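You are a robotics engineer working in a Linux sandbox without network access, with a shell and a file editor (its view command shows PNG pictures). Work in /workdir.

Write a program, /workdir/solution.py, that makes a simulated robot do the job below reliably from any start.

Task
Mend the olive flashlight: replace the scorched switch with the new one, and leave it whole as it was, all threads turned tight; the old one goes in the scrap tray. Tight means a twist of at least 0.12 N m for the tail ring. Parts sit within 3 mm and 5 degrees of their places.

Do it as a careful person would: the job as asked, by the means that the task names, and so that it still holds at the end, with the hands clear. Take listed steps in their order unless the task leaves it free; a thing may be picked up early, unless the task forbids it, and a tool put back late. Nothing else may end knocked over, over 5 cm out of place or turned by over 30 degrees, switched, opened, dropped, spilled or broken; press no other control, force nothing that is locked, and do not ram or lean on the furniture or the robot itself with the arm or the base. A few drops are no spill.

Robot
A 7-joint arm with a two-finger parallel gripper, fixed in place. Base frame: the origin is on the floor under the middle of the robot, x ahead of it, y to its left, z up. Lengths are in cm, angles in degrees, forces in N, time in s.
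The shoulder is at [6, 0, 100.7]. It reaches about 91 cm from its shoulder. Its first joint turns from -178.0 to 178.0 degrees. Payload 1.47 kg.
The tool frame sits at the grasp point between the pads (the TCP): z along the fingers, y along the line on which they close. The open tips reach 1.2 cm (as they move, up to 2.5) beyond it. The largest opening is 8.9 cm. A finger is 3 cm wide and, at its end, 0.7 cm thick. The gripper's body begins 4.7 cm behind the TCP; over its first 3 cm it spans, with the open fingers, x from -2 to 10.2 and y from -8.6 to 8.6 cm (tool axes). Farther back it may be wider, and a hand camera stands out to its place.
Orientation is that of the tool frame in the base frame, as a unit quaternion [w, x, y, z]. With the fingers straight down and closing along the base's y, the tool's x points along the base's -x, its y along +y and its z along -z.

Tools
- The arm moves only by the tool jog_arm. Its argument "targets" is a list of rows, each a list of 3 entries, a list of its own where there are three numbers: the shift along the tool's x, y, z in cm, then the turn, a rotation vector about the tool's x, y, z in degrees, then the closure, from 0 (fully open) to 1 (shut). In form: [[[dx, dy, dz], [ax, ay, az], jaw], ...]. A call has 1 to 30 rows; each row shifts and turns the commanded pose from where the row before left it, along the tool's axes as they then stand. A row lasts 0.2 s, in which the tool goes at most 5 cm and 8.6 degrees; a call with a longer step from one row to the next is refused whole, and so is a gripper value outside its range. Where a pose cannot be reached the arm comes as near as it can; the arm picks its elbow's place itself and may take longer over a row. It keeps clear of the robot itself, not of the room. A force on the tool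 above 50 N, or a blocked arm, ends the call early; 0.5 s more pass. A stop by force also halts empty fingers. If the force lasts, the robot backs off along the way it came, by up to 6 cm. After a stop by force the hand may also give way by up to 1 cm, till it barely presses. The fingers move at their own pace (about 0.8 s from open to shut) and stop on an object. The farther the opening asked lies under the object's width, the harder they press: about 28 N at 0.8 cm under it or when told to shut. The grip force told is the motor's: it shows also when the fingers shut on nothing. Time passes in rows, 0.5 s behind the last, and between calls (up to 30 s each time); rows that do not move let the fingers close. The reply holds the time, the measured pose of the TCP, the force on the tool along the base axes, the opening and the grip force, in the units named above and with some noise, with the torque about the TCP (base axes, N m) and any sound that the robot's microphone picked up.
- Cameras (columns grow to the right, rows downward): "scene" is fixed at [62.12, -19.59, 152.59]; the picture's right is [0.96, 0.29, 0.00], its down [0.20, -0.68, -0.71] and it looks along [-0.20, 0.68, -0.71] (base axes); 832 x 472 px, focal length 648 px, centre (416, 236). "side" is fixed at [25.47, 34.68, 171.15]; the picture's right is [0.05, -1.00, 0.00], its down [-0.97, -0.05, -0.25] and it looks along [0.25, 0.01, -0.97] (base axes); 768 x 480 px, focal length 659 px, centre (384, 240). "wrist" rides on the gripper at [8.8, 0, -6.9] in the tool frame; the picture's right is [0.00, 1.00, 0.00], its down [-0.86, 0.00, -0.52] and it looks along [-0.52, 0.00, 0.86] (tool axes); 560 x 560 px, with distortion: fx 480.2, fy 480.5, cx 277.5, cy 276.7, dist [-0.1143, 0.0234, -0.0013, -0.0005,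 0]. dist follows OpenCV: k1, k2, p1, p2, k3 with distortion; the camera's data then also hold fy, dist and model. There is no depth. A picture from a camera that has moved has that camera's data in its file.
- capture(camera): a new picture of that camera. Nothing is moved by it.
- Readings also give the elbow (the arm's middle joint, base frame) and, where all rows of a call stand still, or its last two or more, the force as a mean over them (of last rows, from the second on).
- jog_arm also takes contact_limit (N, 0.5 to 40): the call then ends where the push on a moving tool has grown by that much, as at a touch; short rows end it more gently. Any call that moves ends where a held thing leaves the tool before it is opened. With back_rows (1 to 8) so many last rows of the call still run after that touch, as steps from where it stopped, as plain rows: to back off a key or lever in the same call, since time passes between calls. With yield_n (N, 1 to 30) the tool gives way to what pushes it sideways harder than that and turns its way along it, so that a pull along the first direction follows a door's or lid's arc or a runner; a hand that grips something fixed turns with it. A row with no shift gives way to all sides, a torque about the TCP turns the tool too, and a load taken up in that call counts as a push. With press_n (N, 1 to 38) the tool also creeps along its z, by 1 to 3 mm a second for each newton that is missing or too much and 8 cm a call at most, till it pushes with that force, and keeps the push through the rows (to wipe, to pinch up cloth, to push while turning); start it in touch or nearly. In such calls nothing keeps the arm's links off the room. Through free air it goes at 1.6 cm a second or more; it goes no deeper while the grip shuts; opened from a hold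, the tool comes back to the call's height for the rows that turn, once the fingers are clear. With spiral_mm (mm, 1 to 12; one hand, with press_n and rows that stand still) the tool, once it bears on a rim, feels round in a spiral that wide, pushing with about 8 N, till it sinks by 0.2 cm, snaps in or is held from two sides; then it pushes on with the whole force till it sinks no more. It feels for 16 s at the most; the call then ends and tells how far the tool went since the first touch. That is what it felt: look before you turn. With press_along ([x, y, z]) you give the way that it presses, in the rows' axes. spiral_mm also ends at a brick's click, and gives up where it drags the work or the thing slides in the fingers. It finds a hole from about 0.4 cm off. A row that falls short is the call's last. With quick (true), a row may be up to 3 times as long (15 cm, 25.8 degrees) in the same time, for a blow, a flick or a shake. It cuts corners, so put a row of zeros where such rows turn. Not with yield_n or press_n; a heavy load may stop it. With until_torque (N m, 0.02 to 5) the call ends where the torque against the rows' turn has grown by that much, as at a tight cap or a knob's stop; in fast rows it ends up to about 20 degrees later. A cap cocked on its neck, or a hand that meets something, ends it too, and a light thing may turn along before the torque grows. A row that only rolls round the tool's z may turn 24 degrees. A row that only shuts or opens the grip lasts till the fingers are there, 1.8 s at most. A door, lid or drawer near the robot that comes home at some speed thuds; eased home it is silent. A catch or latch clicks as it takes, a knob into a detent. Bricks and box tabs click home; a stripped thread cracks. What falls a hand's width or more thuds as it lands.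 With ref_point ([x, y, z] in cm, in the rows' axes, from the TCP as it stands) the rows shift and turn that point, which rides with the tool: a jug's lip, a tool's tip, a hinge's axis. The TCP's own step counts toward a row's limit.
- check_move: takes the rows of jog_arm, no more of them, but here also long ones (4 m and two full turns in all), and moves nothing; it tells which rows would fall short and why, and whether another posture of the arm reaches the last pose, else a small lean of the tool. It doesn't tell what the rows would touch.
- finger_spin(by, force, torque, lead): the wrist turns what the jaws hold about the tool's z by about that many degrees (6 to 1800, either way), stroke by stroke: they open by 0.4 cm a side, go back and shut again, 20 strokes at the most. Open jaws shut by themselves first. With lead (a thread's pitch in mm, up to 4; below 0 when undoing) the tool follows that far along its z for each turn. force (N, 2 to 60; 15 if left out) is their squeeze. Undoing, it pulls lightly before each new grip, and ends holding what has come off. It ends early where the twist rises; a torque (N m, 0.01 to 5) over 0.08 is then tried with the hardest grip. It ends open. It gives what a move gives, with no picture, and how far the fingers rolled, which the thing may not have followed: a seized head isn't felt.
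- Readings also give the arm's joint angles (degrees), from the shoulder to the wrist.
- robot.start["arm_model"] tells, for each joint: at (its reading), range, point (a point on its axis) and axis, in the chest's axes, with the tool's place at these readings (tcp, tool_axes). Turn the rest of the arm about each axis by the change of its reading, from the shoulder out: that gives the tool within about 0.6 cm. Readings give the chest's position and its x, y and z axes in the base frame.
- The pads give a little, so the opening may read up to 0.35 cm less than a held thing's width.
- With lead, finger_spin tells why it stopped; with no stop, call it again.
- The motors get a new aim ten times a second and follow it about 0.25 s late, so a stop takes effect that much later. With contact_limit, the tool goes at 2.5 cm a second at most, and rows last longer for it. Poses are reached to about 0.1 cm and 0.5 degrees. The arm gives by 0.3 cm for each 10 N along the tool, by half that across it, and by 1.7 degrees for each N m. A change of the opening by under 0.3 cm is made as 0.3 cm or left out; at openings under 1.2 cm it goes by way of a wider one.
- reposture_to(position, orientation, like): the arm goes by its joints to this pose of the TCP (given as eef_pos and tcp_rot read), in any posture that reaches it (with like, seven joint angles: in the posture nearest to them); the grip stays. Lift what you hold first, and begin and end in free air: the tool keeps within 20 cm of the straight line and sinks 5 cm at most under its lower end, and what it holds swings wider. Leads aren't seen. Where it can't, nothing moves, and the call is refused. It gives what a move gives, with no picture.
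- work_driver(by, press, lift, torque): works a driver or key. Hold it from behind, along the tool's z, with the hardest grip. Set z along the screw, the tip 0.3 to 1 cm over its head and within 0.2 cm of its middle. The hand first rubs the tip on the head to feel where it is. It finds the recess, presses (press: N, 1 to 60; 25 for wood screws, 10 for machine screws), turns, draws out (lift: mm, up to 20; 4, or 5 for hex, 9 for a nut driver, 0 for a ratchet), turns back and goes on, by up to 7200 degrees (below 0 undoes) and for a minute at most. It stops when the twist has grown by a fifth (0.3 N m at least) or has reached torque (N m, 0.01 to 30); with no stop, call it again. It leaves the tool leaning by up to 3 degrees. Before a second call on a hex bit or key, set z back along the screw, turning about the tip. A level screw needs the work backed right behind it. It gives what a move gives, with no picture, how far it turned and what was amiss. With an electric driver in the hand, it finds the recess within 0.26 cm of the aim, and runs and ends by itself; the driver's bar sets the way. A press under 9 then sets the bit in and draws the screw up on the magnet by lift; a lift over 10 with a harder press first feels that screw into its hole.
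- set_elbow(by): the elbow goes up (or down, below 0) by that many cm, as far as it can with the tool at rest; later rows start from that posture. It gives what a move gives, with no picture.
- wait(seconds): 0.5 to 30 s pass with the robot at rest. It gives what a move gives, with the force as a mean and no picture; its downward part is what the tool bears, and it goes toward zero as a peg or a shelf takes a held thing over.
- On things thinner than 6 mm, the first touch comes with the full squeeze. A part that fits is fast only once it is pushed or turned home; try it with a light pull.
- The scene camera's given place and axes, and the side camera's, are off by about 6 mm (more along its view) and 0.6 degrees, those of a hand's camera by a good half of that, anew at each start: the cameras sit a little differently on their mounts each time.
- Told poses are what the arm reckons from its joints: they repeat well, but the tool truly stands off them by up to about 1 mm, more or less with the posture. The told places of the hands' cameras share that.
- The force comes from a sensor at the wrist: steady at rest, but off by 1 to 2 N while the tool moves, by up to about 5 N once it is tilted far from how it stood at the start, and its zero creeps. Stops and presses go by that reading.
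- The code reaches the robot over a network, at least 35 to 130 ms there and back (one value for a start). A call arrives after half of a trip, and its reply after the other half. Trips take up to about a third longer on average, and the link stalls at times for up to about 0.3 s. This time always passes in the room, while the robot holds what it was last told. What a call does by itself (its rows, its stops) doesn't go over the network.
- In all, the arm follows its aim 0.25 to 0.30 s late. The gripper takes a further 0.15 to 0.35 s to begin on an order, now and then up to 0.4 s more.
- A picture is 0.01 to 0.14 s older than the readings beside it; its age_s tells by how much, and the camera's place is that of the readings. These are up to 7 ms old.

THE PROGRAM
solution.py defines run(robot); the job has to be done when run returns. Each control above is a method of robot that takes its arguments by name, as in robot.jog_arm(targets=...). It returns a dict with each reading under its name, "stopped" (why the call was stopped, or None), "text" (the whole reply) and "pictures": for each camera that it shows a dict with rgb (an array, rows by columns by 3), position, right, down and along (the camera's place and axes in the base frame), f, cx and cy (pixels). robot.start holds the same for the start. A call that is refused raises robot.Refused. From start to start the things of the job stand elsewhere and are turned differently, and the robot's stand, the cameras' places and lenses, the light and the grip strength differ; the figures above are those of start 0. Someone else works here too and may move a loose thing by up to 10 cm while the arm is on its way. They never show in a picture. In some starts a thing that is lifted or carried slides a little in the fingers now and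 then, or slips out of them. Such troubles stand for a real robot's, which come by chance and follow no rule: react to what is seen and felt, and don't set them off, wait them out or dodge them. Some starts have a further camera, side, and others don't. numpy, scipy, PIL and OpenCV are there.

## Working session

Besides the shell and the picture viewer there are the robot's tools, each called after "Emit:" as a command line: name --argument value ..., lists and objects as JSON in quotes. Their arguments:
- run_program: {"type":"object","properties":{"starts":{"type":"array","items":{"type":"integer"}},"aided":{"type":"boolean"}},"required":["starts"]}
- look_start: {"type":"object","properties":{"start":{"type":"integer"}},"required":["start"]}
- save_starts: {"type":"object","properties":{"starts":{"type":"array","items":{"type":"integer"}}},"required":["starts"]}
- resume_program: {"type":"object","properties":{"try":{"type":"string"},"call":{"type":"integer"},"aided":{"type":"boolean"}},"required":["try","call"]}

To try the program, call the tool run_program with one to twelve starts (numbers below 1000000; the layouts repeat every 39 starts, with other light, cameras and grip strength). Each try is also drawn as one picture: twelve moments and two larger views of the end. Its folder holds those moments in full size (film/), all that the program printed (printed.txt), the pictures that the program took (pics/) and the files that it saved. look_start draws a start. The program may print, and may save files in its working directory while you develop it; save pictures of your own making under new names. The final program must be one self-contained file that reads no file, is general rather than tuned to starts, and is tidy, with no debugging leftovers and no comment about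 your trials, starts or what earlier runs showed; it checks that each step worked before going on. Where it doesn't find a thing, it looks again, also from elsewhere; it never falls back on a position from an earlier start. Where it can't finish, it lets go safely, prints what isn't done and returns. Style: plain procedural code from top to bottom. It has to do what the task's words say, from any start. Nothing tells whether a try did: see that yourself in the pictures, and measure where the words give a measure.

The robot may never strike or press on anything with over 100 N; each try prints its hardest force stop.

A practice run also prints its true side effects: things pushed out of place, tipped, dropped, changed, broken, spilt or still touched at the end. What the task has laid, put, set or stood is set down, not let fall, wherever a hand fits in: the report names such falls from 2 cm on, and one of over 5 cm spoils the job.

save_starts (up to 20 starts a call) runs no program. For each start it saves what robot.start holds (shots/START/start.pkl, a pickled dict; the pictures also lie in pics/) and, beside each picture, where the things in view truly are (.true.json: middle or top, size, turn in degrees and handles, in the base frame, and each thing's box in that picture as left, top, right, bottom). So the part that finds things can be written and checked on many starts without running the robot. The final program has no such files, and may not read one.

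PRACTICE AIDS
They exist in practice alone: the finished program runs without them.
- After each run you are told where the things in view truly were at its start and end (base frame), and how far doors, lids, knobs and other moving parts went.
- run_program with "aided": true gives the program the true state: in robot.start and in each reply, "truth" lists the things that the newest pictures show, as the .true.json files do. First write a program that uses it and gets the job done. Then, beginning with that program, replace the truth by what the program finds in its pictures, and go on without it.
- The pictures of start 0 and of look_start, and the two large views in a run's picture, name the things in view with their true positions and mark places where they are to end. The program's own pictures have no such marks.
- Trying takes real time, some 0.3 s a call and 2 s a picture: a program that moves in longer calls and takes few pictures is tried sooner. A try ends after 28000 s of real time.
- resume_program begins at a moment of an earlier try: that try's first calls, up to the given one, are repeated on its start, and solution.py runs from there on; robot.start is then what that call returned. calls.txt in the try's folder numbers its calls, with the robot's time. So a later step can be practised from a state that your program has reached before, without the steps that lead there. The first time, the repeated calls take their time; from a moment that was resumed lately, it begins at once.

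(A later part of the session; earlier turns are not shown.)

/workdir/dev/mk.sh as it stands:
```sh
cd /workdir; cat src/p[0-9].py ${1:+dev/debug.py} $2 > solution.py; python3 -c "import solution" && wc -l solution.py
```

Emit:
run_program --starts '[170,173,176,179,182,185,188,191]' --aided true

```text
start 170: the program ran to its end; ended at 540 s after 315 calls; force stops 0; side effects: none; picture: runs/043_start170/film.png
truly, at the start (base frame, cm): new switch middle [57.9, 39.0, 77.1], turned -125.0 degrees; switch boot middle [58.3, 24.4, 90.4], turned -45.0 degrees; tail ring middle [58.3, 24.4, 89.1], turned -45.0 degrees; scrap top [71.9, 18.2, 76.5], turned -23.0 degrees; repair board middle [46.3, 34.2, 76.8], turned -44.0 degrees; olive flashlight middle [58.3, 24.4, 82.8], turned -45.0 degrees; solder spool middle [52.1, 59.7, 78.2], turned -15.0 degrees; nail brush middle [42.0, 65.4, 77.8], turned -40.0 degrees
truly, at the end (base frame, cm): switch boot middle [58.3, 24.4, 90.4], turned -45.0 degrees; tail ring middle [58.3, 24.4, 89.1], turned 45.0 degrees; scorched switch middle [71.7, 18.4, 77.5], turned -89.0 degrees; scrap top [71.9, 18.2, 76.5], turned -23.0 degrees; alcohol bottle cap middle [82.0, 27.6, 89.4], turned -35.0 degrees; olive flashlight middle [58.3, 24.4, 82.8], turned -45.0 degrees; scrap tray middle [71.9, 18.2, 77.3], turned -23.0 degrees; alcohol bottle middle [82.0, 27.6, 83.0], turned -35.0 degrees; fume fan switch middle [87.2, 26.7, 77.8], turned to -12.0 degrees (shut -12.0, open 12.0); fume fan middle [93.3, 26.9, 84.5], turned -135.0 degrees; lab beaker middle [82.7, 38.2, 80.8], turned -45.0 degrees; repair board middle [46.3, 34.2, 76.8], turned -44.0 degrees; soldering iron cord middle [66.7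, 45.6, 76.7]; solder station power switch middle [80.0, 45.6, 79.4], turned to -12.0 degrees (shut -12.0, open 12.0); solder station heat dial middle [77.1, 47.3, 79.5], turned to -120.0 degrees (shut -120.0, open 120.0); solder station middle [81.3, 53.1, 79.5], turned -45.0 degrees
truly, parts that move: solder station heat dial turns from -120 (shut) to 120 (open) degrees: -120 at the start, -120 to -120 on the way, -120 at the end; fume fan switch turns from -12 (shut) to 12 (open) degrees: -12 at the start, -12 to -12 on the way, -12 at the end; solder station power switch turns from -12 (shut) to 12 (open) degrees: -12 at the start, -12 to -12 on the way, -12 at the end; fume fan rotor turns from 0 (shut) to 360 (open) degrees: 0 at the start, 0 to 0 on the way, 0 at the end

start 173: the program ran to its end; ended at 614 s after 364 calls; force stops 0; side effects: none; picture: runs/043_start173/film.png
truly, at the start (base frame, cm): new switch middle [34.5, 58.8, 77.1], turned 93.0 degrees; switch boot middle [54.8, 42.1, 90.4], turned -45.0 degrees; tail ring middle [54.8, 42.1, 89.1], turned -45.0 degrees; scrap top [69.2, 32.0, 76.5], turned -70.0 degrees
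truly, at the end (base frame, cm): new switch middle [54.8, 42.1, 88.9], turned 121.0 degrees; switch boot middle [54.8, 42.1, 90.4], turned -42.0 degrees; tail ring middle [54.8, 42.1, 89.1], turned 121.0 degrees; scorched switch middle [69.1, 32.0, 77.5], turned -43.0 degrees; scrap top [69.2, 32.0, 76.5], turned -70.0 degrees; alcohol bottle cap middle [78.5, 45.3, 89.4], turned -35.0 degrees; scrap tray middle [69.2, 32.0, 77.3], turned -70.0 degrees; olive flashlight middle [54.8, 42.1, 82.8], turned -46.0 degrees; alcohol bottle middle [78.5, 45.3, 83.0], turned -35.0 degrees; fume fan middle [89.8, 44.5, 84.5], turned -135.0 degrees; lab beaker middle [79.2, 55.9, 80.8], turned -45.0 degrees; repair board middle [43.8, 51.6, 76.8], turned -48.0 degrees; soldering iron cord middle [63.2, 63.2, 76.7]; red plug middle [94.7, 12.7, 74.6], turned -45.0 degrees
truly, parts that move: fume fan rotor turns from 0 (shut) to 360 (open) degrees: 0 at the start, 0 to 0 on the way, 0 at the end; solder station heat dial turns from -120 (shut) to 120 (open) degrees: -120 at the start, -120 to -120 on the way, -120 at the end; solder station power switch turns from -12 (shut) to 12 (open) degrees: -12 at the start, -12 to -12 on the way, -12 at the end; top drawer unit drawer slides from 0 (shut) to 455 (open) mm: 0 at the start, 0 to 0 on the way, 0 at the end; fume fan switch turns from -12 (shut) to 12 (open) degrees: -12 at the start, -12 to -12 on the way, -12 at the end

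start 176: the program ran to its end; ended at 590 s after 380 calls; force stops 0; side effects: none; picture: runs/043_start176/film.png
truly, at the start (base frame, cm): new switch middle [52.7, 32.8, 77.1], turned -55.0 degrees; switch boot middle [58.3, 38.6, 90.4], turned -45.0 degrees; tail ring middle [58.3, 38.6, 89.1], turned -45.0 degrees; scrap top [72.9, 32.2, 76.5], turned -56.0 degrees; olive flashlight middle [58.3, 38.6, 82.8], turned -45.0 degrees
truly, at the end (base frame, cm): new switch middle [58.3, 38.6, 88.9], turned -66.0 degrees; switch boot middle [58.4, 38.6, 90.4], turned -54.0 degrees; tail ring middle [58.3, 38.5, 89.1], turned 32.0 degrees; scorched switch middle [73.3, 32.4, 77.5], turned -118.0 degrees; scrap top [72.9, 32.2, 76.5], turned -56.0 degrees; alcohol bottle cap middle [82.0, 41.8, 89.4], turned -35.0 degrees; olive flashlight middle [58.3, 38.5, 82.8], turned -45.0 degrees; scrap tray middle [72.9, 32.2, 77.3], turned -56.0 degrees; alcohol bottle middle [82.0, 41.8, 83.0], turned -35.0 degrees; fume fan middle [93.3, 41.0, 84.5], turned -135.0 degrees; lab beaker middle [82.7, 52.4, 80.8], turned -45.0 degrees; repair board middle [48.0, 47.8, 76.8], turned -36.0 degrees; solder station power switch middle [80.0, 59.7, 79.4], turned to -12.0 degrees (shut -12.0, open 12.0); soldering iron cord middle [66.7, 59.7, 76.7]; solder station heat dial middle [77.1, 61.4, 79.5], turned to -120.0 degrees (shut -120.0, open 120.0); solder station middle [81.3, 67.2, 79.5], turned -45.0 degrees
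truly, parts that move: solder station heat dial turns from -120 (shut) to 120 (open) degrees: -120 at the start, -120 to -120 on the way, -120 at the end; solder station power switch turns from -12 (shut) to 12 (open) degrees: -12 at the start, -12 to -12 on the way, -12 at the end; fume fan rotor turns from 0 (shut) to 360 (open) degrees: 0 at the start, 0 to 0 on the way, 0 at the end; top drawer unit drawer slides from 0 (shut) to 455 (open) mm: 0 at the start, 0 to 0 on the way, 0 at the end

start 179: the program ran to its end; ended at 554 s after 315 calls; force stops 0; side effects: none; picture: runs/043_start179/film.png
truly, at the start (base frame, cm): new switch middle [63.7, 27.6, 77.1], turned -66.0 degrees; switch boot middle [54.8, 20.9, 90.4], turned -45.0 degrees; tail ring middle [54.8, 20.9, 89.1], turned -45.0 degrees; scrap top [68.2, 16.8, 76.5], turned -30.0 degrees
truly, at the end (base frame, cm): new switch middle [54.8, 20.9, 88.9], turned -72.0 degrees; switch boot middle [54.8, 20.9, 90.4], turned -49.0 degrees; tail ring middle [54.8, 20.9, 89.1], turned 103.0 degrees; scorched switch middle [68.0, 17.0, 77.5], turned -89.0 degrees; scrap top [68.2, 16.8, 76.5], turned -30.0 degrees; alcohol bottle cap middle [78.5, 24.1, 89.4], turned -35.0 degrees; alcohol bottle middle [78.5, 24.1, 83.0], turned -35.0 degrees; olive flashlight middle [54.8, 20.9, 82.8], turned -45.0 degrees; scrap tray middle [68.2, 16.8, 77.3], turned -30.0 degrees; fume fan rotor middle [89.5, 23.7, 86.2], turned to 0.0 degrees (shut 0.0, open 360.0); fume fan middle [89.8, 23.4, 84.5], turned -135.0 degrees; lab beaker middle [79.2, 34.7, 80.8], turned -45.0 degrees; solder station power switch middle [76.5, 42.0, 79.4], turned to -12.0 degrees (shut -12.0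, open 12.0); solder station heat dial middle [73.5, 43.8, 79.5], turned to -120.0 degrees (shut -120.0, open 120.0); soldering iron cord middle [63.1, 42.0, 76.7]; repair board middle [48.5, 33.8, 76.8], turned -38.0 degrees
truly, parts that move: solder station heat dial turns from -120 (shut) to 120 (open) degrees: -120 at the start, -120 to -120 on the way, -120 at the end; fume fan rotor turns from 0 (shut) to 360 (open) degrees: 0 at the start, 0 to 0 on the way, 0 at the end; solder station power switch turns from -12 (shut) to 12 (open) degrees: -12 at the start, -12 to -12 on the way, -12 at the end

start 182: the program ran to its end; ended at 502 s after 354 calls; force stops 0; side effects: ts boot on the floor; picture: runs/043_start182/film.png
truly, at the start (base frame, cm): new switch middle [54.2, 45.2, 77.1], turned 47.0 degrees; switch boot middle [47.7, 35.0, 90.4], turned -45.0 degrees; tail ring middle [47.7, 35.0, 89.1], turned -45.0 degrees; scrap top [61.6, 27.1, 76.5], turned -28.0 degrees; olive flashlight middle [47.7, 35.0, 82.8], turned -45.0 degrees; repair board middle [36.1, 44.5, 76.8], turned -59.0 degrees; alcohol bottle cap middle [71.4, 38.2, 89.4], turned -35.0 degrees; scrap tray middle [61.6, 27.1, 77.3], turned -28.0 degrees
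truly, at the end (base frame, cm): new switch middle [47.7, 35.0, 88.9], turned 51.0 degrees; switch spacer middle [47.7, 35.0, 89.3], turned -72.0 degrees; switch boot middle [-9.9, 38.4, 0.8], turned -170.0 degrees; tail ring middle [33.3, 39.9, 77.9], turned 71.0 degrees; scorched switch middle [61.7, 26.9, 77.4], turned -29.0 degrees; scrap top [61.6, 27.1, 76.5], turned -28.0 degrees; alcohol bottle cap middle [71.4, 38.2, 89.4], turned -35.0 degrees; scrap tray middle [61.6, 27.1, 77.3], turned -28.0 degrees; alcohol bottle middle [71.4, 38.2, 83.0], turned -35.0 degrees; olive flashlight middle [47.7, 35.0, 82.8], turned -44.0 degrees; fume fan rotor middle [82.4, 37.8, 86.2], turned to 0.0 degrees (shut 0.0, open 360.0); fume fan middle [82.7, 37.5, 84.5], turned -135.0 degrees; fume fan switch middle [76.6, 37.3, 77.8], turned to -12.0 degrees (shut -12.0, open 12.0); lab beaker middle [72.1, 48.8, 80.8], turned -45.0 degrees; solder station power switch middle [69.4, 56.1, 79.4], turned to -12.0 degrees (shut -12.0, open 12.0); solder station heat dial middle [66.5, 57.9, 79.5], turned to -120.0 degrees (shut -120.0, open 120.0)
truly, parts that move: solder station heat dial turns from -120 (shut) to 120 (open) degrees: -120 at the start, -120 to -120 on the way, -120 at the end; fume fan rotor turns from 0 (shut) to 360 (open) degrees: 0 at the start, 0 to 0 on the way, 0 at the end; solder station power switch turns from -12 (shut) to 12 (open) degrees: -12 at the start, -12 to -12 on the way, -12 at the end; fume fan switch turns from -12 (shut) to 12 (open) degrees: -12 at the start, -12 to -12 on the way, -12 at the end
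502.0 not done: the flashlight is not back together

start 185: the program ran to its end; ended at 791 s after 451 calls; force stops 0; side effects: none; picture: runs/043_start185/film.png
truly, at the start (base frame, cm): new switch middle [44.8, 53.0, 77.1], turned 125.0 degrees; switch boot middle [47.7, 35.0, 90.4], turned -45.0 degrees; tail ring middle [47.7, 35.0, 89.1], turned -45.0 degrees; scrap top [56.8, 25.2, 76.5], turned -31.0 degrees; olive flashlight middle [47.7, 35.0, 82.8], turned -45.0 degrees; repair board middle [37.8, 43.1, 76.8], turned -56.0 degrees; alcohol bottle cap middle [71.4, 38.2, 89.4], turned -35.0 degrees; scrap tray middle [56.8, 25.2, 77.3], turned -31.0 degrees; soldering iron cord middle [56.1, 56.2, 76.7]; solder spool middle [41.5, 70.3, 78.2], turned -15.0 degrees; alcohol bottle middle [71.4, 38.2, 83.0], turned -35.0 degrees; soldering iron middle [54.7, 71.7, 80.7], turned 45.0 degrees
truly, at the end (base frame, cm): switch boot middle [47.7, 35.0, 90.4], turned -58.0 degrees; tail ring middle [47.7, 35.0, 89.1], turned -42.0 degrees; scorched switch middle [57.4, 25.6, 77.5], turned -48.0 degrees; scrap top [56.8, 25.2, 76.5], turned -31.0 degrees; alcohol bottle cap middle [71.4, 38.2, 89.4], turned -35.0 degrees; olive flashlight middle [47.7, 35.0, 82.8], turned -46.0 degrees; scrap tray middle [56.8, 25.2, 77.3], turned -31.0 degrees; alcohol bottle middle [71.4, 38.2, 83.0], turned -35.0 degrees; fume fan rotor middle [82.4, 37.8, 86.2], turned to 0.0 degrees (shut 0.0, open 360.0); fume fan switch middle [76.5, 37.3, 77.8], turned to -12.0 degrees (shut -12.0, open 12.0); fume fan middle [82.7, 37.5, 84.5], turned -135.0 degrees; lab beaker middle [72.1, 48.8, 80.8], turned -45.0 degrees; repair board middle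 [37.8, 43.1, 76.8], turned -56.0 degrees; soldering iron cord middle [56.1, 56.1, 76.7]; solder station power switch middle [69.4, 56.2, 79.4], turned to -12.0 degrees (shut -12.0, open 12.0); solder station heat dial middle [66.5, 57.9, 79.5], turned to -120.0 degrees (shut -120.0, open 120.0)
truly, parts that move: solder station heat dial turns from -120 (shut) to 120 (open) degrees: -120 at the start, -120 to -120 on the way, -120 at the end; solder station power switch turns from -12 (shut) to 12 (open) degrees: -12 at the start, -12 to -12 on the way, -12 at the end; fume fan switch turns from -12 (shut) to 12 (open) degrees: -12 at the start, -12 to -12 on the way, -12 at the end; fume fan rotor turns from 0 (shut) to 360 (open) degrees: 0 at the start, 0 to 0 on the way, 0 at the end; top drawer unit drawer slides from 0 (shut) to 455 (open) mm: 0 at the start, 0 to 0 on the way, 0 at the end

start 188: the program ran to its end; ended at 1044 s after 659 calls; force stops 0; side effects: none; picture: runs/043_start188/film.png
truly, at the start (base frame, cm): new switch middle [52.6, 45.9, 77.1], turned -19.0 degrees; switch boot middle [54.8, 27.9, 90.4], turned -45.0 degrees; tail ring middle [54.8, 27.9, 89.1], turned -45.0 degrees; scrap top [68.1, 23.1, 76.5], turned -46.0 degrees; nail brush middle [38.5, 68.9, 77.8], turned -40.0 degrees
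truly, at the end (base frame, cm): new switch middle [54.8, 27.9, 88.9], turned -35.0 degrees; switch spacer middle [54.8, 27.9, 89.3], turned -18.0 degrees; switch boot middle [45.2, 34.9, 79.7], turned -50.0 degrees; tail ring middle [45.2, 35.0, 77.9], turned 73.0 degrees; scorched switch middle [68.1, 23.0, 77.5], turned -104.0 degrees; scrap top [68.1, 23.1, 76.5], turned -46.0 degrees; alcohol bottle cap middle [78.5, 31.1, 89.4], turned -35.0 degrees; alcohol bottle middle [78.5, 31.1, 83.0], turned -35.0 degrees; olive flashlight middle [54.8, 27.9, 82.8], turned -44.0 degrees; scrap tray middle [68.1, 23.1, 77.3], turned -46.0 degrees; fume fan rotor middle [89.5, 30.7, 86.2], turned to 0.0 degrees (shut 0.0, open 360.0); fume fan middle [89.8, 30.4, 84.5], turned -135.0 degrees; lab beaker middle [79.2, 41.7, 80.8], turned -45.0 degrees; solder station power switch middle [76.5, 49.1, 79.4], turned to -12.0 degrees (shut -12.0, open 12.0); solder station heat dial middle [73.6, 50.8, 79.5], turned to -120.0 degrees (shut -120.0, open 120.0); soldering iron cord middle [63.2, 49.1, 76.7]
truly, parts that move: solder station heat dial turns from -120 (shut) to 120 (open) degrees: -120 at the start, -120 to -120 on the way, -120 at the end; solder station power switch turns from -12 (shut) to 12 (open) degrees: -12 at the start, -12 to -12 on the way, -12 at the end; fume fan rotor turns from 0 (shut) to 360 (open) degrees: 0 at the start, 0 to 0 on the way, 0 at the end
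1044.4 not done: the flashlight is not back together

start 191: the program ran to its end; ended at 376 s after 266 calls; force stops 0; side effects: ts boot on the floor; picture: runs/043_start191/film.png
truly, at the start (base frame, cm): new switch middle [47.1, 44.3, 77.1], turned 148.0 degrees; switch boot middle [40.6, 35.0, 90.4], turned -45.0 degrees; tail ring middle [40.6, 35.0, 89.1], turned -45.0 degrees; scrap top [50.8, 22.2, 76.5], turned -72.0 degrees; olive flashlight middle [40.6, 35.0, 82.8], turned -45.0 degrees; scrap tray middle [50.8, 22.2, 77.3], turned -72.0 degrees
truly, at the end (base frame, cm): new switch middle [40.7, 35.0, 88.9], turned 146.0 degrees; switch spacer middle [40.7, 35.0, 89.3], turned -48.0 degrees; tail ring middle [34.7, 44.3, 77.9], turned 83.0 degrees; scorched switch middle [50.7, 22.4, 77.5], turned -104.0 degrees; scrap top [50.8, 22.2, 76.5], turned -72.0 degrees; alcohol bottle cap middle [64.3, 38.2, 89.4], turned -35.0 degrees; scrap tray middle [50.8, 22.2, 77.3], turned -72.0 degrees; olive flashlight middle [40.7, 35.0, 82.8], turned -44.0 degrees; alcohol bottle middle [64.3, 38.2, 83.0], turned -35.0 degrees; fume fan middle [75.6, 37.5, 84.5], turned -135.0 degrees; lab beaker middle [65.0, 48.8, 80.8], turned -45.0 degrees; repair board middle [32.7, 47.6, 76.8], turned -29.0 degrees; soldering iron cord middle [49.0, 56.2, 76.7]; red plug middle [80.6, 5.7, 74.6], turned -45.0 degrees
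truly, parts that move: solder station heat dial turns from -120 (shut) to 120 (open) degrees: -120 at the start, -120 to -120 on the way, -120 at the end; fume fan rotor turns from 0 (shut) to 360 (open) degrees: 0 at the start, 0 to 0 on the way, 0 at the end; solder station power switch turns from -12 (shut) to 12 (open) degrees: -12 at the start, -12 to -12 on the way, -12 at the end; top drawer unit drawer slides from 0 (shut) to 455 (open) mm: 0 at the start, 0 to 0 on the way, 0 at the end
375.5 not done: the flashlight is not back together
```

```bash
cd /workdir && for s in 170 173 176 179 182 185 188 191; do echo == $s; grep "CHAOS\|PRINT\|TRUE boot\|left the tool" runs/043_start$s/log.txt | cut -c1-120 | uniq -c | head -14; done
```

```text
== 170
      1   TRUE boot ([47.9, 34.3, 77.4], 0)
      1  PRINT the flashlight is whole, with the new switch
      1  PRINT the old switch is in the scrap tray
== 173
      1    CHAOS spacer at [47.82 48.24 96.42] neck [54.8  42.14 87.93]
      1  PRINT the spacer slipped from the fingers
      1    CHAOS new switch at [37.54 56.49 96.4 ] neck [54.8  42.13 87.93]
      1  PRINT the new switch slipped from the fingers
      1   TRUE boot ([45.5, 51.4, 77.4], 0)
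      1  PRINT the flashlight is whole, with the new switch
      1  PRINT the old switch is in the scrap tray
== 176
      1     CHAOS tail ring at [45.58 47.   96.43] neck [58.33 38.51 87.92]
      1  PRINT the tail ring slipped from the fingers
      1    CHAOS spacer at [49.24 41.44 96.4 ] neck [58.34 38.56 87.92]
      1  PRINT the spacer slipped from the fingers
      1   TRUE boot ([52.6, 48.5, 77.4], 0)
      1  PRINT the flashlight is whole, with the new switch
      1  PRINT the old switch is in the scrap tray
== 179
      1   TRUE boot ([53.9, 35.3, 77.4], 0)
      1  PRINT the flashlight is whole, with the new switch
      1  PRINT the old switch is in the scrap tray
== 182
      1    CHAOS old switch at [61.6  27.45 96.86] neck [47.75 35.06 87.88]
      1  PRINT the old switch slipped from the fingers
      1    STOP jog_arm 340.0 [54.23, 45.23, 92.55] stopped in row 5: the held thing left the tool; the commanded pose is now th
      1  PRINT the new switch slipped from the fingers
      1   TRUE boot ([33.1, 46.2, 77.4], 0)
      1    CHAOS boot at [34.48 45.24 96.32] neck [47.71 35.06 87.88]
      1  PRINT the boot slipped from the fingers
      1   TRUE boot ([-9.9, 38.4, 0.8], 180)
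      1  PRINT the boot was not found
      1  PRINT not done: the flashlight is not back together
      1  PRINT the old switch is in the scrap tray
== 185
      1    CHAOS old switch at [56.96 25.76 97.38] neck [47.67 35.09 87.9 ]
      1  PRINT the old switch slipped from the fingers
      1  PRINT the old switch is not where it was seen
      1    CHAOS new switch at [47.42 36.66 96.41] neck [47.68 35.08 87.9 ]
      1  PRINT the new switch slipped from the fingers
      1   TRUE boot ([39.3, 43.0, 77.4], 0)
      1  PRINT the flashlight is whole, with the new switch
      1  PRINT the old switch is in the scrap tray
== 188
      1     CHAOS tail ring at [45.14 34.97 96.38] neck [54.73 27.84 87.88]
      1  PRINT the tail ring slipped from the fingers
      1    CHAOS boot at [45.1  34.95 96.41] neck [54.73 27.84 87.88]
      1  PRINT the boot slipped from the fingers
      1   TRUE boot ([45.2, 34.9, 79.7], 0)
      1  PRINT the boot is not where it was seen
      1   TRUE boot ([45.2, 34.9, 79.7], 0)
      1  PRINT the boot is not where it was seen
      1   TRUE boot ([45.2, 34.9, 79.7], 0)
      1  PRINT the boot is not where it was seen
      1   TRUE boot ([45.2, 34.9, 79.7], 0)
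      1  PRINT the boot is not where it was seen
      1   TRUE boot ([45.2, 34.9, 79.7], 0)
      1  PRINT the boot is not where it was seen
== 191
      1     CHAOS tail ring at [33.5  46.22 96.42] neck [40.61 35.   87.92]
      1  PRINT the tail ring slipped from the fingers
      1    CHAOS boot at [36.76 41.07 96.27] neck [40.61 35.   87.92]
      1  PRINT the boot slipped from the fingers
      1   TRUE boot ([-134.6, -69.2, 0.8], 180)
      1  PRINT the boot was not found
      1  PRINT not done: the flashlight is not back together
      1  PRINT the old switch is in the scrap tray
```

```bash
cd /workdir && sh dev/mk.sh && awk 'length>120' solution.py | wc -l; python3 -m pyflakes solution.py 2>&1 | head; grep -n -i "open(\|pickle\|truth\|debug\|chaos\|trial\|start [0-9]" solution.py; md5sum solution.py; ls runs | sed 's/.*start//' | sort -n | uniq | tr '\n' ' '
```

```text
1340 solution.py
0
python3.13: No module named pyflakes
e94fe3402e98fbe42fe36b0b9c5dbc9c  solution.py
0 1 2 3 4 5 6 7 8 9 10 11 12 13 14 15 16 17 18 19 20 21 22 25 27 36 38 46 55 58 62 63 65 67 69 70 74 84 87 88 93 96 101 102 104 107 108 110 111 112 113 115 118 119 120 121 122 123 124 131 133 134 137 139 141 143 146 149 152 155 158 161 164 167 170 173 176 179 182 185 188 191 200 201 202 203 204 205 206 207 208 209 210 211 212 213 214 215 216 217 218 219 220 221 222 223 224 225 226 227 228 229 230 231 232 233 234 
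```

Emit:
run_program --starts '[235,236,237,238,239,240,241,242,243,244,245,246]'

```text
start 235: the program ran to its end; ended at 577 s after 344 calls; force stops 0; side effects: none; picture: runs/044_start235/film.png
truly, at the start (base frame, cm): new switch middle [46.2, 27.8, 77.1], turned 175.0 degrees; switch boot middle [58.3, 24.4, 90.4], turned -45.0 degrees; tail ring middle [58.3, 24.4, 89.1], turned -45.0 degrees; scrap top [64.1, 13.8, 76.5], turned -57.0 degrees; olive flashlight middle [58.3, 24.4, 82.8], turned -45.0 degrees; repair board middle [46.5, 36.9, 76.8], turned -45.0 degrees; scrap tray middle [64.1, 13.8, 77.3], turned -57.0 degrees
truly, at the end (base frame, cm): new switch middle [58.3, 24.4, 88.9], turned 47.0 degrees; switch boot middle [58.4, 24.4, 90.4], turned -47.0 degrees; tail ring middle [58.3, 24.4, 89.1], turned 160.0 degrees; scorched switch middle [64.6, 14.2, 77.5], turned -39.0 degrees; scrap top [64.1, 13.8, 76.5], turned -57.0 degrees; olive flashlight middle [58.3, 24.4, 82.8], turned -45.0 degrees; scrap tray middle [64.1, 13.8, 77.3], turned -57.0 degrees; alcohol bottle cap middle [82.0, 27.6, 89.4], turned -35.0 degrees; alcohol bottle middle [82.0, 27.6, 83.0], turned -35.0 degrees; fume fan switch middle [87.2, 26.7, 77.8], turned to -12.0 degrees (shut -12.0, open 12.0); fume fan rotor middle [93.0, 27.2, 86.2], turned to 0.0 degrees (shut 0.0, open 360.0); fume fan middle [93.3, 26.9, 84.5], turned -135.0 degrees; lab beaker middle [82.7, 38.2, 80.8], turned -45.0 degrees; repair board middle [46.5, 36.9, 76.8], turned -45.0 degrees; soldering iron cord middle [66.7, 45.6, 76.7]
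truly, parts that move: fume fan switch turns from -12 (shut) to 12 (open) degrees: -12 at the start, -12 to -12 on the way, -12 at the end; fume fan rotor turns from 0 (shut) to 360 (open) degrees: 0 at the start, 0 to 0 on the way, 0 at the end; solder station heat dial turns from -120 (shut) to 120 (open) degrees: -120 at the start, -120 to -120 on the way, -120 at the end; solder station power switch turns from -12 (shut) to 12 (open) degrees: -12 at the start, -12 to -12 on the way, -12 at the end; top drawer unit drawer slides from 0 (shut) to 455 (open) mm: 0 at the start, 0 to 0 on the way, 0 at the end
the flashlight is whole, with the new switch
the old switch is in the scrap tray

start 236: the program ran to its end; ended at 546 s after 315 calls; force stops 0; side effects: none; picture: runs/044_start236/film.png
truly, at the start (base frame, cm): new switch middle [57.5, 27.4, 77.1], turned -18.0 degrees; switch boot middle [51.3, 31.5, 90.4], turned -45.0 degrees; tail ring middle [51.3, 31.5, 89.1], turned -45.0 degrees; scrap top [62.4, 20.8, 76.5], turned -44.0 degrees; olive flashlight middle [51.3, 31.5, 82.8], turned -45.0 degrees; alcohol bottle cap middle [74.9, 34.7, 89.4], turned -35.0 degrees; scrap tray middle [62.4, 20.8, 77.3], turned -44.0 degrees; repair board middle [44.2, 43.2, 76.8], turned -77.0 degrees; alcohol bottle middle [74.9, 34.7, 83.0], turned -35.0 degrees
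truly, at the end (base frame, cm): new switch middle [51.3, 31.5, 88.9], turned 4.0 degrees; switch boot middle [51.3, 31.5, 90.4], turned -43.0 degrees; tail ring middle [51.3, 31.5, 89.1], turned 109.0 degrees; scorched switch middle [62.3, 20.8, 77.5], turned -44.0 degrees; scrap top [62.4, 20.8, 76.5], turned -44.0 degrees; alcohol bottle cap middle [74.9, 34.7, 89.4], turned -35.0 degrees; scrap tray middle [62.4, 20.8, 77.3], turned -44.0 degrees; olive flashlight middle [51.3, 31.5, 82.8], turned -45.0 degrees; alcohol bottle middle [74.9, 34.7, 83.0], turned -35.0 degrees; fume fan switch middle [80.1, 33.8, 77.8], turned to -12.0 degrees (shut -12.0, open 12.0); fume fan middle [86.3, 34.0, 84.5], turned -135.0 degrees; lab beaker middle [75.6, 45.3, 80.8], turned -45.0 degrees; repair board middle [44.2, 43.2, 76.8], turned -77.0 degrees; solder station power switch middle [72.9, 52.6, 79.4], turned to -12.0 degrees (shut -12.0, open 12.0); soldering iron cord middle [59.6, 52.6, 76.7]; solder station heat dial middle [70.0, 54.4, 79.5], turned to -120.0 degrees (shut -120.0, open 120.0)
truly, parts that move: fume fan rotor turns from 0 (shut) to 360 (open) degrees: 0 at the start, 0 to 0 on the way, 0 at the end; solder station heat dial turns from -120 (shut) to 120 (open) degrees: -120 at the start, -120 to -120 on the way, -120 at the end; solder station power switch turns from -12 (shut) to 12 (open) degrees: -12 at the start, -12 to -12 on the way, -12 at the end; fume fan switch turns from -12 (shut) to 12 (open) degrees: -12 at the start, -12 to -12 on the way, -12 at the end; top drawer unit drawer slides from 0 (shut) to 455 (open) mm: 0 at the start, 0 to 0 on the way, 0 at the end
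the flashlight is whole, with the new switch
the old switch is in the scrap tray

start 237: the program ran to its end; ended at 747 s after 444 calls; force stops 0; side effects: none; picture: runs/044_start237/film.png
truly, at the start (base frame, cm): new switch middle [53.5, 62.0, 77.1], turned -29.0 degrees; switch boot middle [54.8, 42.1, 90.4], turned -45.0 degrees; tail ring middle [54.8, 42.1, 89.1], turned -45.0 degrees; scrap top [65.2, 35.5, 76.5], turned -42.0 degrees
truly, at the end (base frame, cm): new switch middle [54.8, 42.1, 88.9], turned -26.0 degrees; switch boot middle [54.8, 42.1, 90.4], turned -37.0 degrees; tail ring middle [54.8, 42.1, 89.1], turned -15.0 degrees; scorched switch middle [65.5, 35.9, 77.5], turned -43.0 degrees; scrap top [65.2, 35.5, 76.5], turned -42.0 degrees; olive flashlight middle [54.8, 42.1, 82.8], turned -44.0 degrees; alcohol bottle cap middle [78.5, 45.3, 89.4], turned -35.0 degrees; scrap tray middle [65.2, 35.5, 77.3], turned -42.0 degrees; alcohol bottle middle [78.5, 45.3, 83.0], turned -35.0 degrees; fume fan rotor middle [89.5, 44.9, 86.2], turned to 0.0 degrees (shut 0.0, open 360.0); fume fan middle [89.8, 44.6, 84.5], turned -135.0 degrees; lab beaker middle [79.2, 55.9, 80.8], turned -45.0 degrees; repair board middle [47.8, 54.3, 76.8], turned -40.0 degrees; soldering iron cord middle [63.1, 63.2, 76.7]; solder station power switch middle [76.5, 63.2, 79.4], turned to -12.0 degrees (shut -12.0, open 12.0); solder station heat dial middle [73.5, 65.0, 79.5], turned to -120.0 degrees (shut -120.0, open 120.0)
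truly, parts that move: fume fan rotor turns from 0 (shut) to 360 (open) degrees: 0 at the start, 0 to 0 on the way, 0 at the end; solder station heat dial turns from -120 (shut) to 120 (open) degrees: -120 at the start, -120 to -120 on the way, -120 at the end; solder station power switch turns from -12 (shut) to 12 (open) degrees: -12 at the start, -12 to -12 on the way, -12 at the end
the flashlight is whole, with the new switch
the old switch is in the scrap tray

start 238: the program ran to its end; ended at 552 s after 339 calls; force stops 0; side effects: none; picture: runs/044_start238/film.png
truly, at the start (base frame, cm): new switch middle [68.6, 37.9, 77.1], turned -76.0 degrees; switch boot middle [54.8, 35.0, 90.4], turned -45.0 degrees; tail ring middle [54.8, 35.0, 89.1], turned -45.0 degrees; scrap top [64.5, 25.4, 76.5], turned -56.0 degrees
truly, at the end (base frame, cm): new switch middle [54.8, 35.0, 88.9], turned -120.0 degrees; switch boot middle [54.7, 35.1, 90.4], turned -46.0 degrees; tail ring middle [54.8, 35.0, 89.1], turned 47.0 degrees; scorched switch middle [64.6, 25.6, 77.5], turned -73.0 degrees; scrap top [64.5, 25.4, 76.5], turned -56.0 degrees; alcohol bottle cap middle [78.5, 38.2, 89.4], turned -35.0 degrees; olive flashlight middle [54.8, 35.0, 82.8], turned -44.0 degrees; scrap tray middle [64.5, 25.4, 77.3], turned -56.0 degrees; alcohol bottle middle [78.5, 38.2, 83.0], turned -35.0 degrees; fume fan rotor middle [89.5, 37.8, 86.2], turned to 0.0 degrees (shut 0.0, open 360.0); fume fan switch middle [83.6, 37.3, 77.8], turned to -12.0 degrees (shut -12.0, open 12.0); fume fan middle [89.8, 37.5, 84.5], turned -135.0 degrees; lab beaker middle [79.2, 48.8, 80.8], turned -45.0 degrees; repair board middle [47.9,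 49.8, 76.8], turned -43.0 degrees; soldering iron cord middle [63.1, 56.2, 76.7]; solder station power switch middle [76.5, 56.2, 79.4], turned to -12.0 degrees (shut -12.0, open 12.0)
truly, parts that move: fume fan rotor turns from 0 (shut) to 360 (open) degrees: 0 at the start, 0 to 0 on the way, 0 at the end; solder station heat dial turns from -120 (shut) to 120 (open) degrees: -120 at the start, -120 to -120 on the way, -120 at the end; solder station power switch turns from -12 (shut) to 12 (open) degrees: -12 at the start, -12 to -12 on the way, -12 at the end; fume fan switch turns from -12 (shut) to 12 (open) degrees: -12 at the start, -12 to -12 on the way, -12 at the end
the flashlight is whole, with the new switch
the old switch is in the scrap tray

start 239: the program ran to its end; ended at 564 s after 347 calls; force stops 0; side effects: none; picture: runs/044_start239/film.png
truly, at the start (base frame, cm): new switch middle [46.0, 39.7, 77.1], turned 104.0 degrees; switch boot middle [51.2, 45.6, 90.4], turned -45.0 degrees; tail ring middle [51.2, 45.6, 89.1], turned -45.0 degrees; scrap top [58.3, 35.5, 76.5], turned -59.0 degrees; olive flashlight middle [51.2, 45.6, 82.8], turned -45.0 degrees
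truly, at the end (base frame, cm): new switch middle [51.2, 45.7, 88.9], turned 35.0 degrees; switch boot middle [51.3, 45.6, 90.4], turned -46.0 degrees; tail ring middle [51.2, 45.6, 89.1], turned 53.0 degrees; scorched switch middle [58.5, 35.8, 77.5], turned -73.0 degrees; scrap top [58.3, 35.5, 76.5], turned -59.0 degrees; olive flashlight middle [51.2, 45.6, 82.8], turned -45.0 degrees; alcohol bottle cap middle [74.9, 48.8, 89.4], turned -35.0 degrees; scrap tray middle [58.3, 35.5, 77.3], turned -59.0 degrees; alcohol bottle middle [74.9, 48.8, 83.0], turned -35.0 degrees; fume fan rotor middle [86.0, 48.4, 86.2], turned to 0.0 degrees (shut 0.0, open 360.0); fume fan middle [86.2, 48.1, 84.5], turned -135.0 degrees; lab beaker middle [75.6, 59.4, 80.8], turned -45.0 degrees; repair board middle [40.3, 59.9, 76.8], turned -32.0 degrees; soldering iron cord middle [59.6, 66.8, 76.7]; solder station power switch middle [72.9, 66.8, 79.4], turned to -12.0 degrees (shut -12.0, open 12.0); solder station heat dial middle [70.0, 68.5, 79.5], turned to -120.0 degrees (shut -120.0, open 120.0)
truly, parts that move: solder station heat dial turns from -120 (shut) to 120 (open) degrees: -120 at the start, -120 to -120 on the way, -120 at the end; solder station power switch turns from -12 (shut) to 12 (open) degrees: -12 at the start, -12 to -12 on the way, -12 at the end; fume fan rotor turns from 0 (shut) to 360 (open) degrees: 0 at the start, 0 to 0 on the way, 0 at the end; top drawer unit drawer slides from 0 (shut) to 455 (open) mm: 0 at the start, 0 to 0 on the way, 0 at the end
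the flashlight is whole, with the new switch
the old switch is in the scrap tray

start 240: the program ran to its end; ended at 563 s after 318 calls; force stops 0; side effects: none; picture: runs/044_start240/film.png
truly, at the start (base frame, cm): new switch middle [37.3, 57.5, 77.1], turned -99.0 degrees; switch boot middle [54.8, 42.1, 90.4], turned -45.0 degrees; tail ring middle [54.8, 42.1, 89.1], turned -45.0 degrees; scrap top [67.2, 32.0, 76.5], turned -41.0 degrees
truly, at the end (base frame, cm): new switch middle [54.8, 42.1, 88.9], turned -120.0 degrees; switch boot middle [54.8, 42.1, 90.4], turned -39.0 degrees; tail ring middle [54.8, 42.1, 89.1], turned -163.0 degrees; scorched switch middle [67.3, 32.5, 77.5], turned -63.0 degrees; scrap top [67.2, 32.0, 76.5], turned -41.0 degrees; alcohol bottle cap middle [78.5, 45.3, 89.4], turned -35.0 degrees; olive flashlight middle [54.8, 42.1, 82.8], turned -45.0 degrees; scrap tray middle [67.2, 32.0, 77.3], turned -41.0 degrees; alcohol bottle middle [78.5, 45.3, 83.0], turned -35.0 degrees; fume fan rotor middle [89.5, 44.9, 86.2], turned to 0.0 degrees (shut 0.0, open 360.0); fume fan middle [89.8, 44.6, 84.5], turned -135.0 degrees; lab beaker middle [79.2, 55.9, 80.8], turned -45.0 degrees; repair board middle [45.0, 51.7, 76.8], turned -47.0 degrees; soldering iron cord middle [63.1, 63.2, 76.7]; solder station power switch middle [76.5, 63.2, 79.4], turned to -12.0 degrees (shut -12.0, open 12.0); solder station heat dial middle [73.5, 65.0, 79.5], turned to -120.0 degrees (shut -120.0, open 120.0)
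truly, parts that move: solder station heat dial turns from -120 (shut) to 120 (open) degrees: -120 at the start, -120 to -120 on the way, -120 at the end; solder station power switch turns from -12 (shut) to 12 (open) degrees: -12 at the start, -12 to -12 on the way, -12 at the end; fume fan rotor turns from 0 (shut) to 360 (open) degrees: 0 at the start, 0 to 0 on the way, 0 at the end; top drawer unit drawer slides from 0 (shut) to 455 (open) mm: 0 at the start, 0 to 0 on the way, 0 at the end
the flashlight is whole, with the new switch
the old switch is in the scrap tray

start 241: the program ran to its end; ended at 606 s after 356 calls; force stops 0; side effects: none; picture: runs/044_start241/film.png
truly, at the start (base frame, cm): new switch middle [56.8, 15.9, 77.1], turned -48.0 degrees; switch boot middle [58.3, 24.4, 90.4], turned -45.0 degrees; tail ring middle [58.3, 24.4, 89.1], turned -45.0 degrees; scrap top [67.4, 10.2, 76.5], turned -41.0 degrees; repair board middle [47.7, 36.9, 76.8], turned -14.0 degrees; olive flashlight middle [58.3, 24.4, 82.8], turned -45.0 degrees; solder spool middle [52.1, 59.7, 78.2], turned -15.0 degrees; nail brush middle [42.0, 65.4, 77.8], turned -40.0 degrees; soldering iron cord middle [66.7, 45.6, 76.7]; soldering iron middle [65.3, 61.1, 80.7], turned 45.0 degrees
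truly, at the end (base frame, cm): new switch middle [58.3, 24.4, 88.9], turned 54.0 degrees; switch boot middle [58.3, 24.4, 90.4], turned -43.0 degrees; tail ring middle [58.3, 24.4, 89.1], turned 115.0 degrees; scorched switch middle [67.7, 10.7, 77.5], turned -74.0 degrees; scrap top [67.4, 10.2, 76.5], turned -41.0 degrees; scrap tray middle [67.4, 10.2, 77.3], turned -41.0 degrees; alcohol bottle cap middle [82.0, 27.6, 89.4], turned -35.0 degrees; olive flashlight middle [58.3, 24.4, 82.8], turned -45.0 degrees; alcohol bottle middle [82.0, 27.6, 83.0], turned -35.0 degrees; fume fan rotor middle [93.0, 27.2, 86.2], turned to 0.0 degrees (shut 0.0, open 360.0); fume fan middle [93.3, 26.9, 84.5], turned -135.0 degrees; lab beaker middle [82.7, 38.2, 80.8], turned -45.0 degrees; repair board middle [47.7, 36.9, 76.8], turned -14.0 degrees; soldering iron cord middle [66.7, 45.6, 76.7]; solder station power switch middle [80.0, 45.6, 79.4], turned to -12.0 degrees (shut -12.0, open 12.0); red plug middle [98.3, -4.9, 74.6], turned -45.0 degrees
truly, parts that move: solder station heat dial turns from -120 (shut) to 120 (open) degrees: -120 at the start, -120 to -120 on the way, -120 at the end; solder station power switch turns from -12 (shut) to 12 (open) degrees: -12 at the start, -12 to -12 on the way, -12 at the end; fume fan rotor turns from 0 (shut) to 360 (open) degrees: 0 at the start, 0 to 0 on the way, 0 at the end; top drawer unit drawer slides from 0 (shut) to 455 (open) mm: 0 at the start, 0 to 0 on the way, 0 at the end
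the new switch is not where it was seen
the flashlight is whole, with the new switch
the old switch is in the scrap tray

start 242: the program ran to its end; ended at 559 s after 325 calls; force stops 0; side effects: none; picture: runs/044_start242/film.png
truly, at the start (base frame, cm): new switch middle [63.4, 21.9, 77.1], turned -49.0 degrees; switch boot middle [65.4, 31.5, 90.4], turned -45.0 degrees; tail ring middle [65.4, 31.5, 89.1], turned -45.0 degrees; scrap top [75.3, 16.7, 76.5], turned -58.0 degrees; olive flashlight middle [65.4, 31.5, 82.8], turned -45.0 degrees
truly, at the end (base frame, cm): new switch middle [65.4, 31.5, 88.9], turned -45.0 degrees; switch boot middle [65.4, 31.5, 90.4], turned -36.0 degrees; tail ring middle [65.4, 31.5, 89.1], turned -88.0 degrees; scorched switch middle [75.3, 16.7, 77.5], turned -60.0 degrees; scrap top [75.3, 16.7, 76.5], turned -58.0 degrees; scrap tray middle [75.3, 16.7, 77.3], turned -58.0 degrees; olive flashlight middle [65.4, 31.5, 82.8], turned -45.0 degrees; alcohol bottle cap middle [89.1, 34.7, 89.4], turned -35.0 degrees; alcohol bottle middle [89.1, 34.7, 83.0], turned -35.0 degrees; fume fan switch middle [94.2, 33.8, 77.8], turned to -12.0 degrees (shut -12.0, open 12.0); fume fan middle [100.4, 34.0, 84.5], turned -135.0 degrees; lab beaker middle [89.8, 45.3, 80.8], turned -45.0 degrees; repair board middle [54.4, 46.0, 76.8], turned -22.0 degrees; soldering iron cord middle [73.7, 52.6, 76.7]; red plug middle [105.4, 2.2, 74.6], turned -45.0 degrees
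truly, parts that move: solder station heat dial turns from -120 (shut) to 120 (open) degrees: -120 at the start, -120 to -120 on the way, -120 at the end; fume fan switch turns from -12 (shut) to 12 (open) degrees: -12 at the start, -12 to -12 on the way, -12 at the end; solder station power switch turns from -12 (shut) to 12 (open) degrees: -12 at the start, -12 to -12 on the way, -12 at the end; fume fan rotor turns from 0 (shut) to 360 (open) degrees: 0 at the start, 0 to 0 on the way, 0 at the end; top drawer unit drawer slides from 0 (shut) to 455 (open) mm: 0 at the start, 0 to 0 on the way, 0 at the end
the flashlight is whole, with the new switch
the old switch is in the scrap tray

start 243: the program ran to its end; ended at 540 s after 337 calls; force stops 0; side effects: none; picture: runs/044_start243/film.png
truly, at the start (base frame, cm): new switch middle [39.1, 57.1, 77.7], turned 175.0 degrees; switch boot middle [51.2, 45.6, 90.4], turned -45.0 degrees; tail ring middle [51.2, 45.6, 89.1], turned -45.0 degrees; scrap top [59.9, 35.4, 76.5], turned -37.0 degrees
truly, at the end (base frame, cm): new switch middle [51.3, 45.6, 88.9], turned 162.0 degrees; switch boot middle [51.3, 45.6, 90.4], turned -47.0 degrees; tail ring middle [51.3, 45.6, 89.1], turned 25.0 degrees; scorched switch middle [60.3, 35.8, 77.5], turned -56.0 degrees; scrap top [59.9, 35.4, 76.5], turned -37.0 degrees; alcohol bottle cap middle [74.9, 48.8, 89.4], turned -35.0 degrees; olive flashlight middle [51.3, 45.6, 82.8], turned -45.0 degrees; scrap tray middle [59.9, 35.4, 77.3], turned -37.0 degrees; alcohol bottle middle [74.9, 48.8, 83.0], turned -35.0 degrees; fume fan middle [86.2, 48.1, 84.5], turned -135.0 degrees; lab beaker middle [75.6, 59.4, 80.8], turned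 -45.0 degrees; repair board middle [41.8, 54.3, 76.8], turned -56.0 degrees; soldering iron cord middle [59.6, 66.8, 76.7]; solder station power switch middle [72.9, 66.8, 79.4], turned to -12.0 degrees (shut -12.0, open 12.0); solder station heat dial middle [70.0, 68.5, 79.5], turned to -120.0 degrees (shut -120.0, open 120.0)
truly, parts that move: solder station heat dial turns from -120 (shut) to 120 (open) degrees: -120 at the start, -120 to -120 on the way, -120 at the end; solder station power switch turns from -12 (shut) to 12 (open) degrees: -12 at the start, -12 to -12 on the way, -12 at the end; fume fan rotor turns from 0 (shut) to 360 (open) degrees: 0 at the start, 0 to 0 on the way, 0 at the end
the tail ring slipped from the fingers
the flashlight is whole, with the new switch
the old switch is in the scrap tray

start 244: the program ran to its end; ended at 509 s after 305 calls; force stops 0; side effects: none; picture: runs/044_start244/film.png
truly, at the start (base frame, cm): new switch middle [56.7, 42.8, 77.7], turned 103.0 degrees; switch boot middle [65.4, 31.5, 90.4], turned -45.0 degrees; tail ring middle [65.4, 31.5, 89.1], turned -45.0 degrees; scrap top [76.2, 24.6, 76.5], turned -51.0 degrees
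truly, at the end (base frame, cm): new switch middle [65.4, 31.5, 88.9], turned 90.0 degrees; switch boot middle [65.4, 31.5, 90.4], turned -46.0 degrees; tail ring middle [65.4, 31.5, 89.1], turned 38.0 degrees; scorched switch middle [76.4, 24.8, 77.5], turned -103.0 degrees; scrap top [76.2, 24.7, 76.5], turned -51.0 degrees; olive flashlight middle [65.4, 31.5, 82.8], turned -44.0 degrees; alcohol bottle cap middle [89.1, 34.7, 89.4], turned -35.0 degrees; scrap tray middle [76.2, 24.7, 77.3], turned -51.0 degrees; alcohol bottle middle [89.1, 34.7, 83.0], turned -35.0 degrees; fume fan middle [100.4, 34.0, 84.5], turned -135.0 degrees; lab beaker middle [89.8, 45.3, 80.8], turned -45.0 degrees; repair board middle [51.8, 42.5, 76.8], turned -53.0 degrees; soldering iron cord middle [73.7, 52.6, 76.7]; solder station heat dial middle [84.1, 54.4, 79.5], turned to -120.0 degrees (shut -120.0, open 120.0); solder station middle [88.4, 60.1, 79.5], turned -45.0 degrees
truly, parts that move: solder station heat dial turns from -120 (shut) to 120 (open) degrees: -120 at the start, -120 to -120 on the way, -120 at the end; fume fan switch turns from -12 (shut) to 12 (open) degrees: -12 at the start, -12 to -12 on the way, -12 at the end; solder station power switch turns from -12 (shut) to 12 (open) degrees: -12 at the start, -12 to -12 on the way, -12 at the end; fume fan rotor turns from 0 (shut) to 360 (open) degrees: 0 at the start, 0 to 0 on the way, 0 at the end; top drawer unit drawer slides from 0 (shut) to 455 (open) mm: 0 at the start, 0 to 0 on the way, 0 at the end
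the flashlight is whole, with the new switch
the old switch is in the scrap tray

start 245: the program ran to its end; ended at 537 s after 321 calls; force stops 0; side effects: none; picture: runs/044_start245/film.png
truly, at the start (base frame, cm): new switch middle [44.3, 29.1, 77.2], turned -32.0 degrees; switch boot middle [54.8, 27.9, 90.4], turned -45.0 degrees; tail ring middle [54.8, 27.9, 89.1], turned -45.0 degrees; scrap top [67.1, 15.7, 76.5], turned -55.0 degrees
truly, at the end (base frame, cm): switch boot middle [54.8, 27.9, 90.4], turned -44.0 degrees; tail ring middle [54.8, 27.9, 89.1], turned -81.0 degrees; scorched switch middle [67.0, 15.8, 77.5], turned -74.0 degrees; scrap top [67.1, 15.7, 76.5], turned -55.0 degrees; alcohol bottle cap middle [78.5, 31.1, 89.4], turned -35.0 degrees; scrap tray middle [67.1, 15.7, 77.3], turned -55.0 degrees; olive flashlight middle [54.8, 27.9, 82.8], turned -44.0 degrees; alcohol bottle middle [78.5, 31.1, 83.0], turned -35.0 degrees; fume fan switch middle [83.6, 30.2, 77.8], turned to -12.0 degrees (shut -12.0, open 12.0); fume fan middle [89.8, 30.4, 84.5], turned -135.0 degrees; lab beaker middle [79.2, 41.7, 80.8], turned -45.0 degrees; repair board middle [45.3, 37.9, 76.8], turned -24.0 degrees; solder station power switch middle [76.5, 49.1, 79.4], turned to -12.0 degrees (shut -12.0, open 12.0); soldering iron cord middle [63.2, 49.1, 76.7]; solder station heat dial middle [73.6, 50.8, 79.5], turned to -120.0 degrees (shut -120.0, open 120.0)
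truly, parts that move: solder station heat dial turns from -120 (shut) to 120 (open) degrees: -120 at the start, -120 to -120 on the way, -120 at the end; fume fan rotor turns from 0 (shut) to 360 (open) degrees: 0 at the start, 0 to 0 on the way, 0 at the end; fume fan switch turns from -12 (shut) to 12 (open) degrees: -12 at the start, -12 to -12 on the way, -12 at the end; solder station power switch turns from -12 (shut) to 12 (open) degrees: -12 at the start, -12 to -12 on the way, -12 at the end
the flashlight is whole, with the new switch
the old switch is in the scrap tray

start 246: the program ran to its end; ended at 589 s after 341 calls; force stops 0; side effects: none; picture: runs/044_start246/film.png
truly, at the start (base frame, cm): new switch middle [54.7, 55.7, 77.1], turned -107.0 degrees; switch boot middle [51.3, 45.6, 90.4], turned -45.0 degrees; tail ring middle [51.3, 45.6, 89.1], turned -45.0 degrees; scrap top [65.7, 38.8, 76.5], turned -62.0 degrees
truly, at the end (base frame, cm): new switch middle [51.2, 45.7, 88.9], turned -114.0 degrees; switch boot middle [51.2, 45.6, 90.4], turned -42.0 degrees; tail ring middle [51.3, 45.6, 89.1], turned 142.0 degrees; scorched switch middle [66.0, 38.9, 77.5], turned -119.0 degrees; scrap top [65.7, 38.8, 76.5], turned -62.0 degrees; alcohol bottle cap middle [75.0, 48.8, 89.4], turned -35.0 degrees; olive flashlight middle [51.3, 45.6, 82.8], turned -45.0 degrees; scrap tray middle [65.7, 38.8, 77.3], turned -62.0 degrees; alcohol bottle middle [75.0, 48.8, 83.0], turned -35.0 degrees; fume fan switch middle [80.1, 47.9, 77.8], turned to -12.0 degrees (shut -12.0, open 12.0); fume fan middle [86.3, 48.1, 84.5], turned -135.0 degrees; lab beaker middle [75.7, 59.4, 80.8], turned -45.0 degrees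; solder station power switch middle [73.0, 66.7, 79.4], turned to -12.0 degrees (shut -12.0, open 12.0); soldering iron cord middle [59.6, 66.7, 76.7]; solder station heat dial middle [70.0, 68.5, 79.5], turned to -120.0 degrees (shut -120.0, open 120.0); repair board middle [38.3, 58.6, 76.8], turned -71.0 degrees
truly, parts that move: fume fan switch turns from -12 (shut) to 12 (open) degrees: -12 at the start, -12 to -12 on the way, -12 at the end; solder station heat dial turns from -120 (shut) to 120 (open) degrees: -120 at the start, -120 to -120 on the way, -120 at the end; solder station power switch turns from -12 (shut) to 12 (open) degrees: -12 at the start, -12 to -12 on the way, -12 at the end; fume fan rotor turns from 0 (shut) to 360 (open) degrees: 0 at the start, 0 to 0 on the way, 0 at the end; top drawer unit drawer slides from 0 (shut) to 455 (open) mm: 0 at the start, 0 to 0 on the way, 0 at the end
the flashlight is whole, with the new switch
the old switch is in the scrap tray
```

```bash
cd /workdir && md5sum solution.py runs/044_start245/solution.py; ls runs/044_start245 runs/044_start245/film; for s in $(seq 235 246); do echo -n "$s: spins "; grep -c finger_spin runs/044_start$s/calls.txt | tr '\n' ' '; echo -n "pics "; ls runs/044_start$s/pics | grep -c png; done
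```

```text
e94fe3402e98fbe42fe36b0b9c5dbc9c  solution.py
e94fe3402e98fbe42fe36b0b9c5dbc9c  runs/044_start245/solution.py
runs/044_start245:
calls.txt
film
film.png
pics
printed.txt
solution.py

runs/044_start245/film:
00_0s.png
01_20s.png
02_47s.png
03_80s.png
04_105s.png
05_133s.png
06_158s.png
07_199s.png
08_249s.png
09_310s.png
10_383s.png
11_537s.png
235: spins 1 pics 54
236: spins 2 pics 49
237: spins 2 pics 65
238: spins 1 pics 52
239: spins 1 pics 52
240: spins 2 pics 48
241: spins 2 pics 56
242: spins 2 pics 49
243: spins 1 pics 50
244: spins 1 pics 48
245: spins 1 pics 49
246: spins 1 pics 52
```

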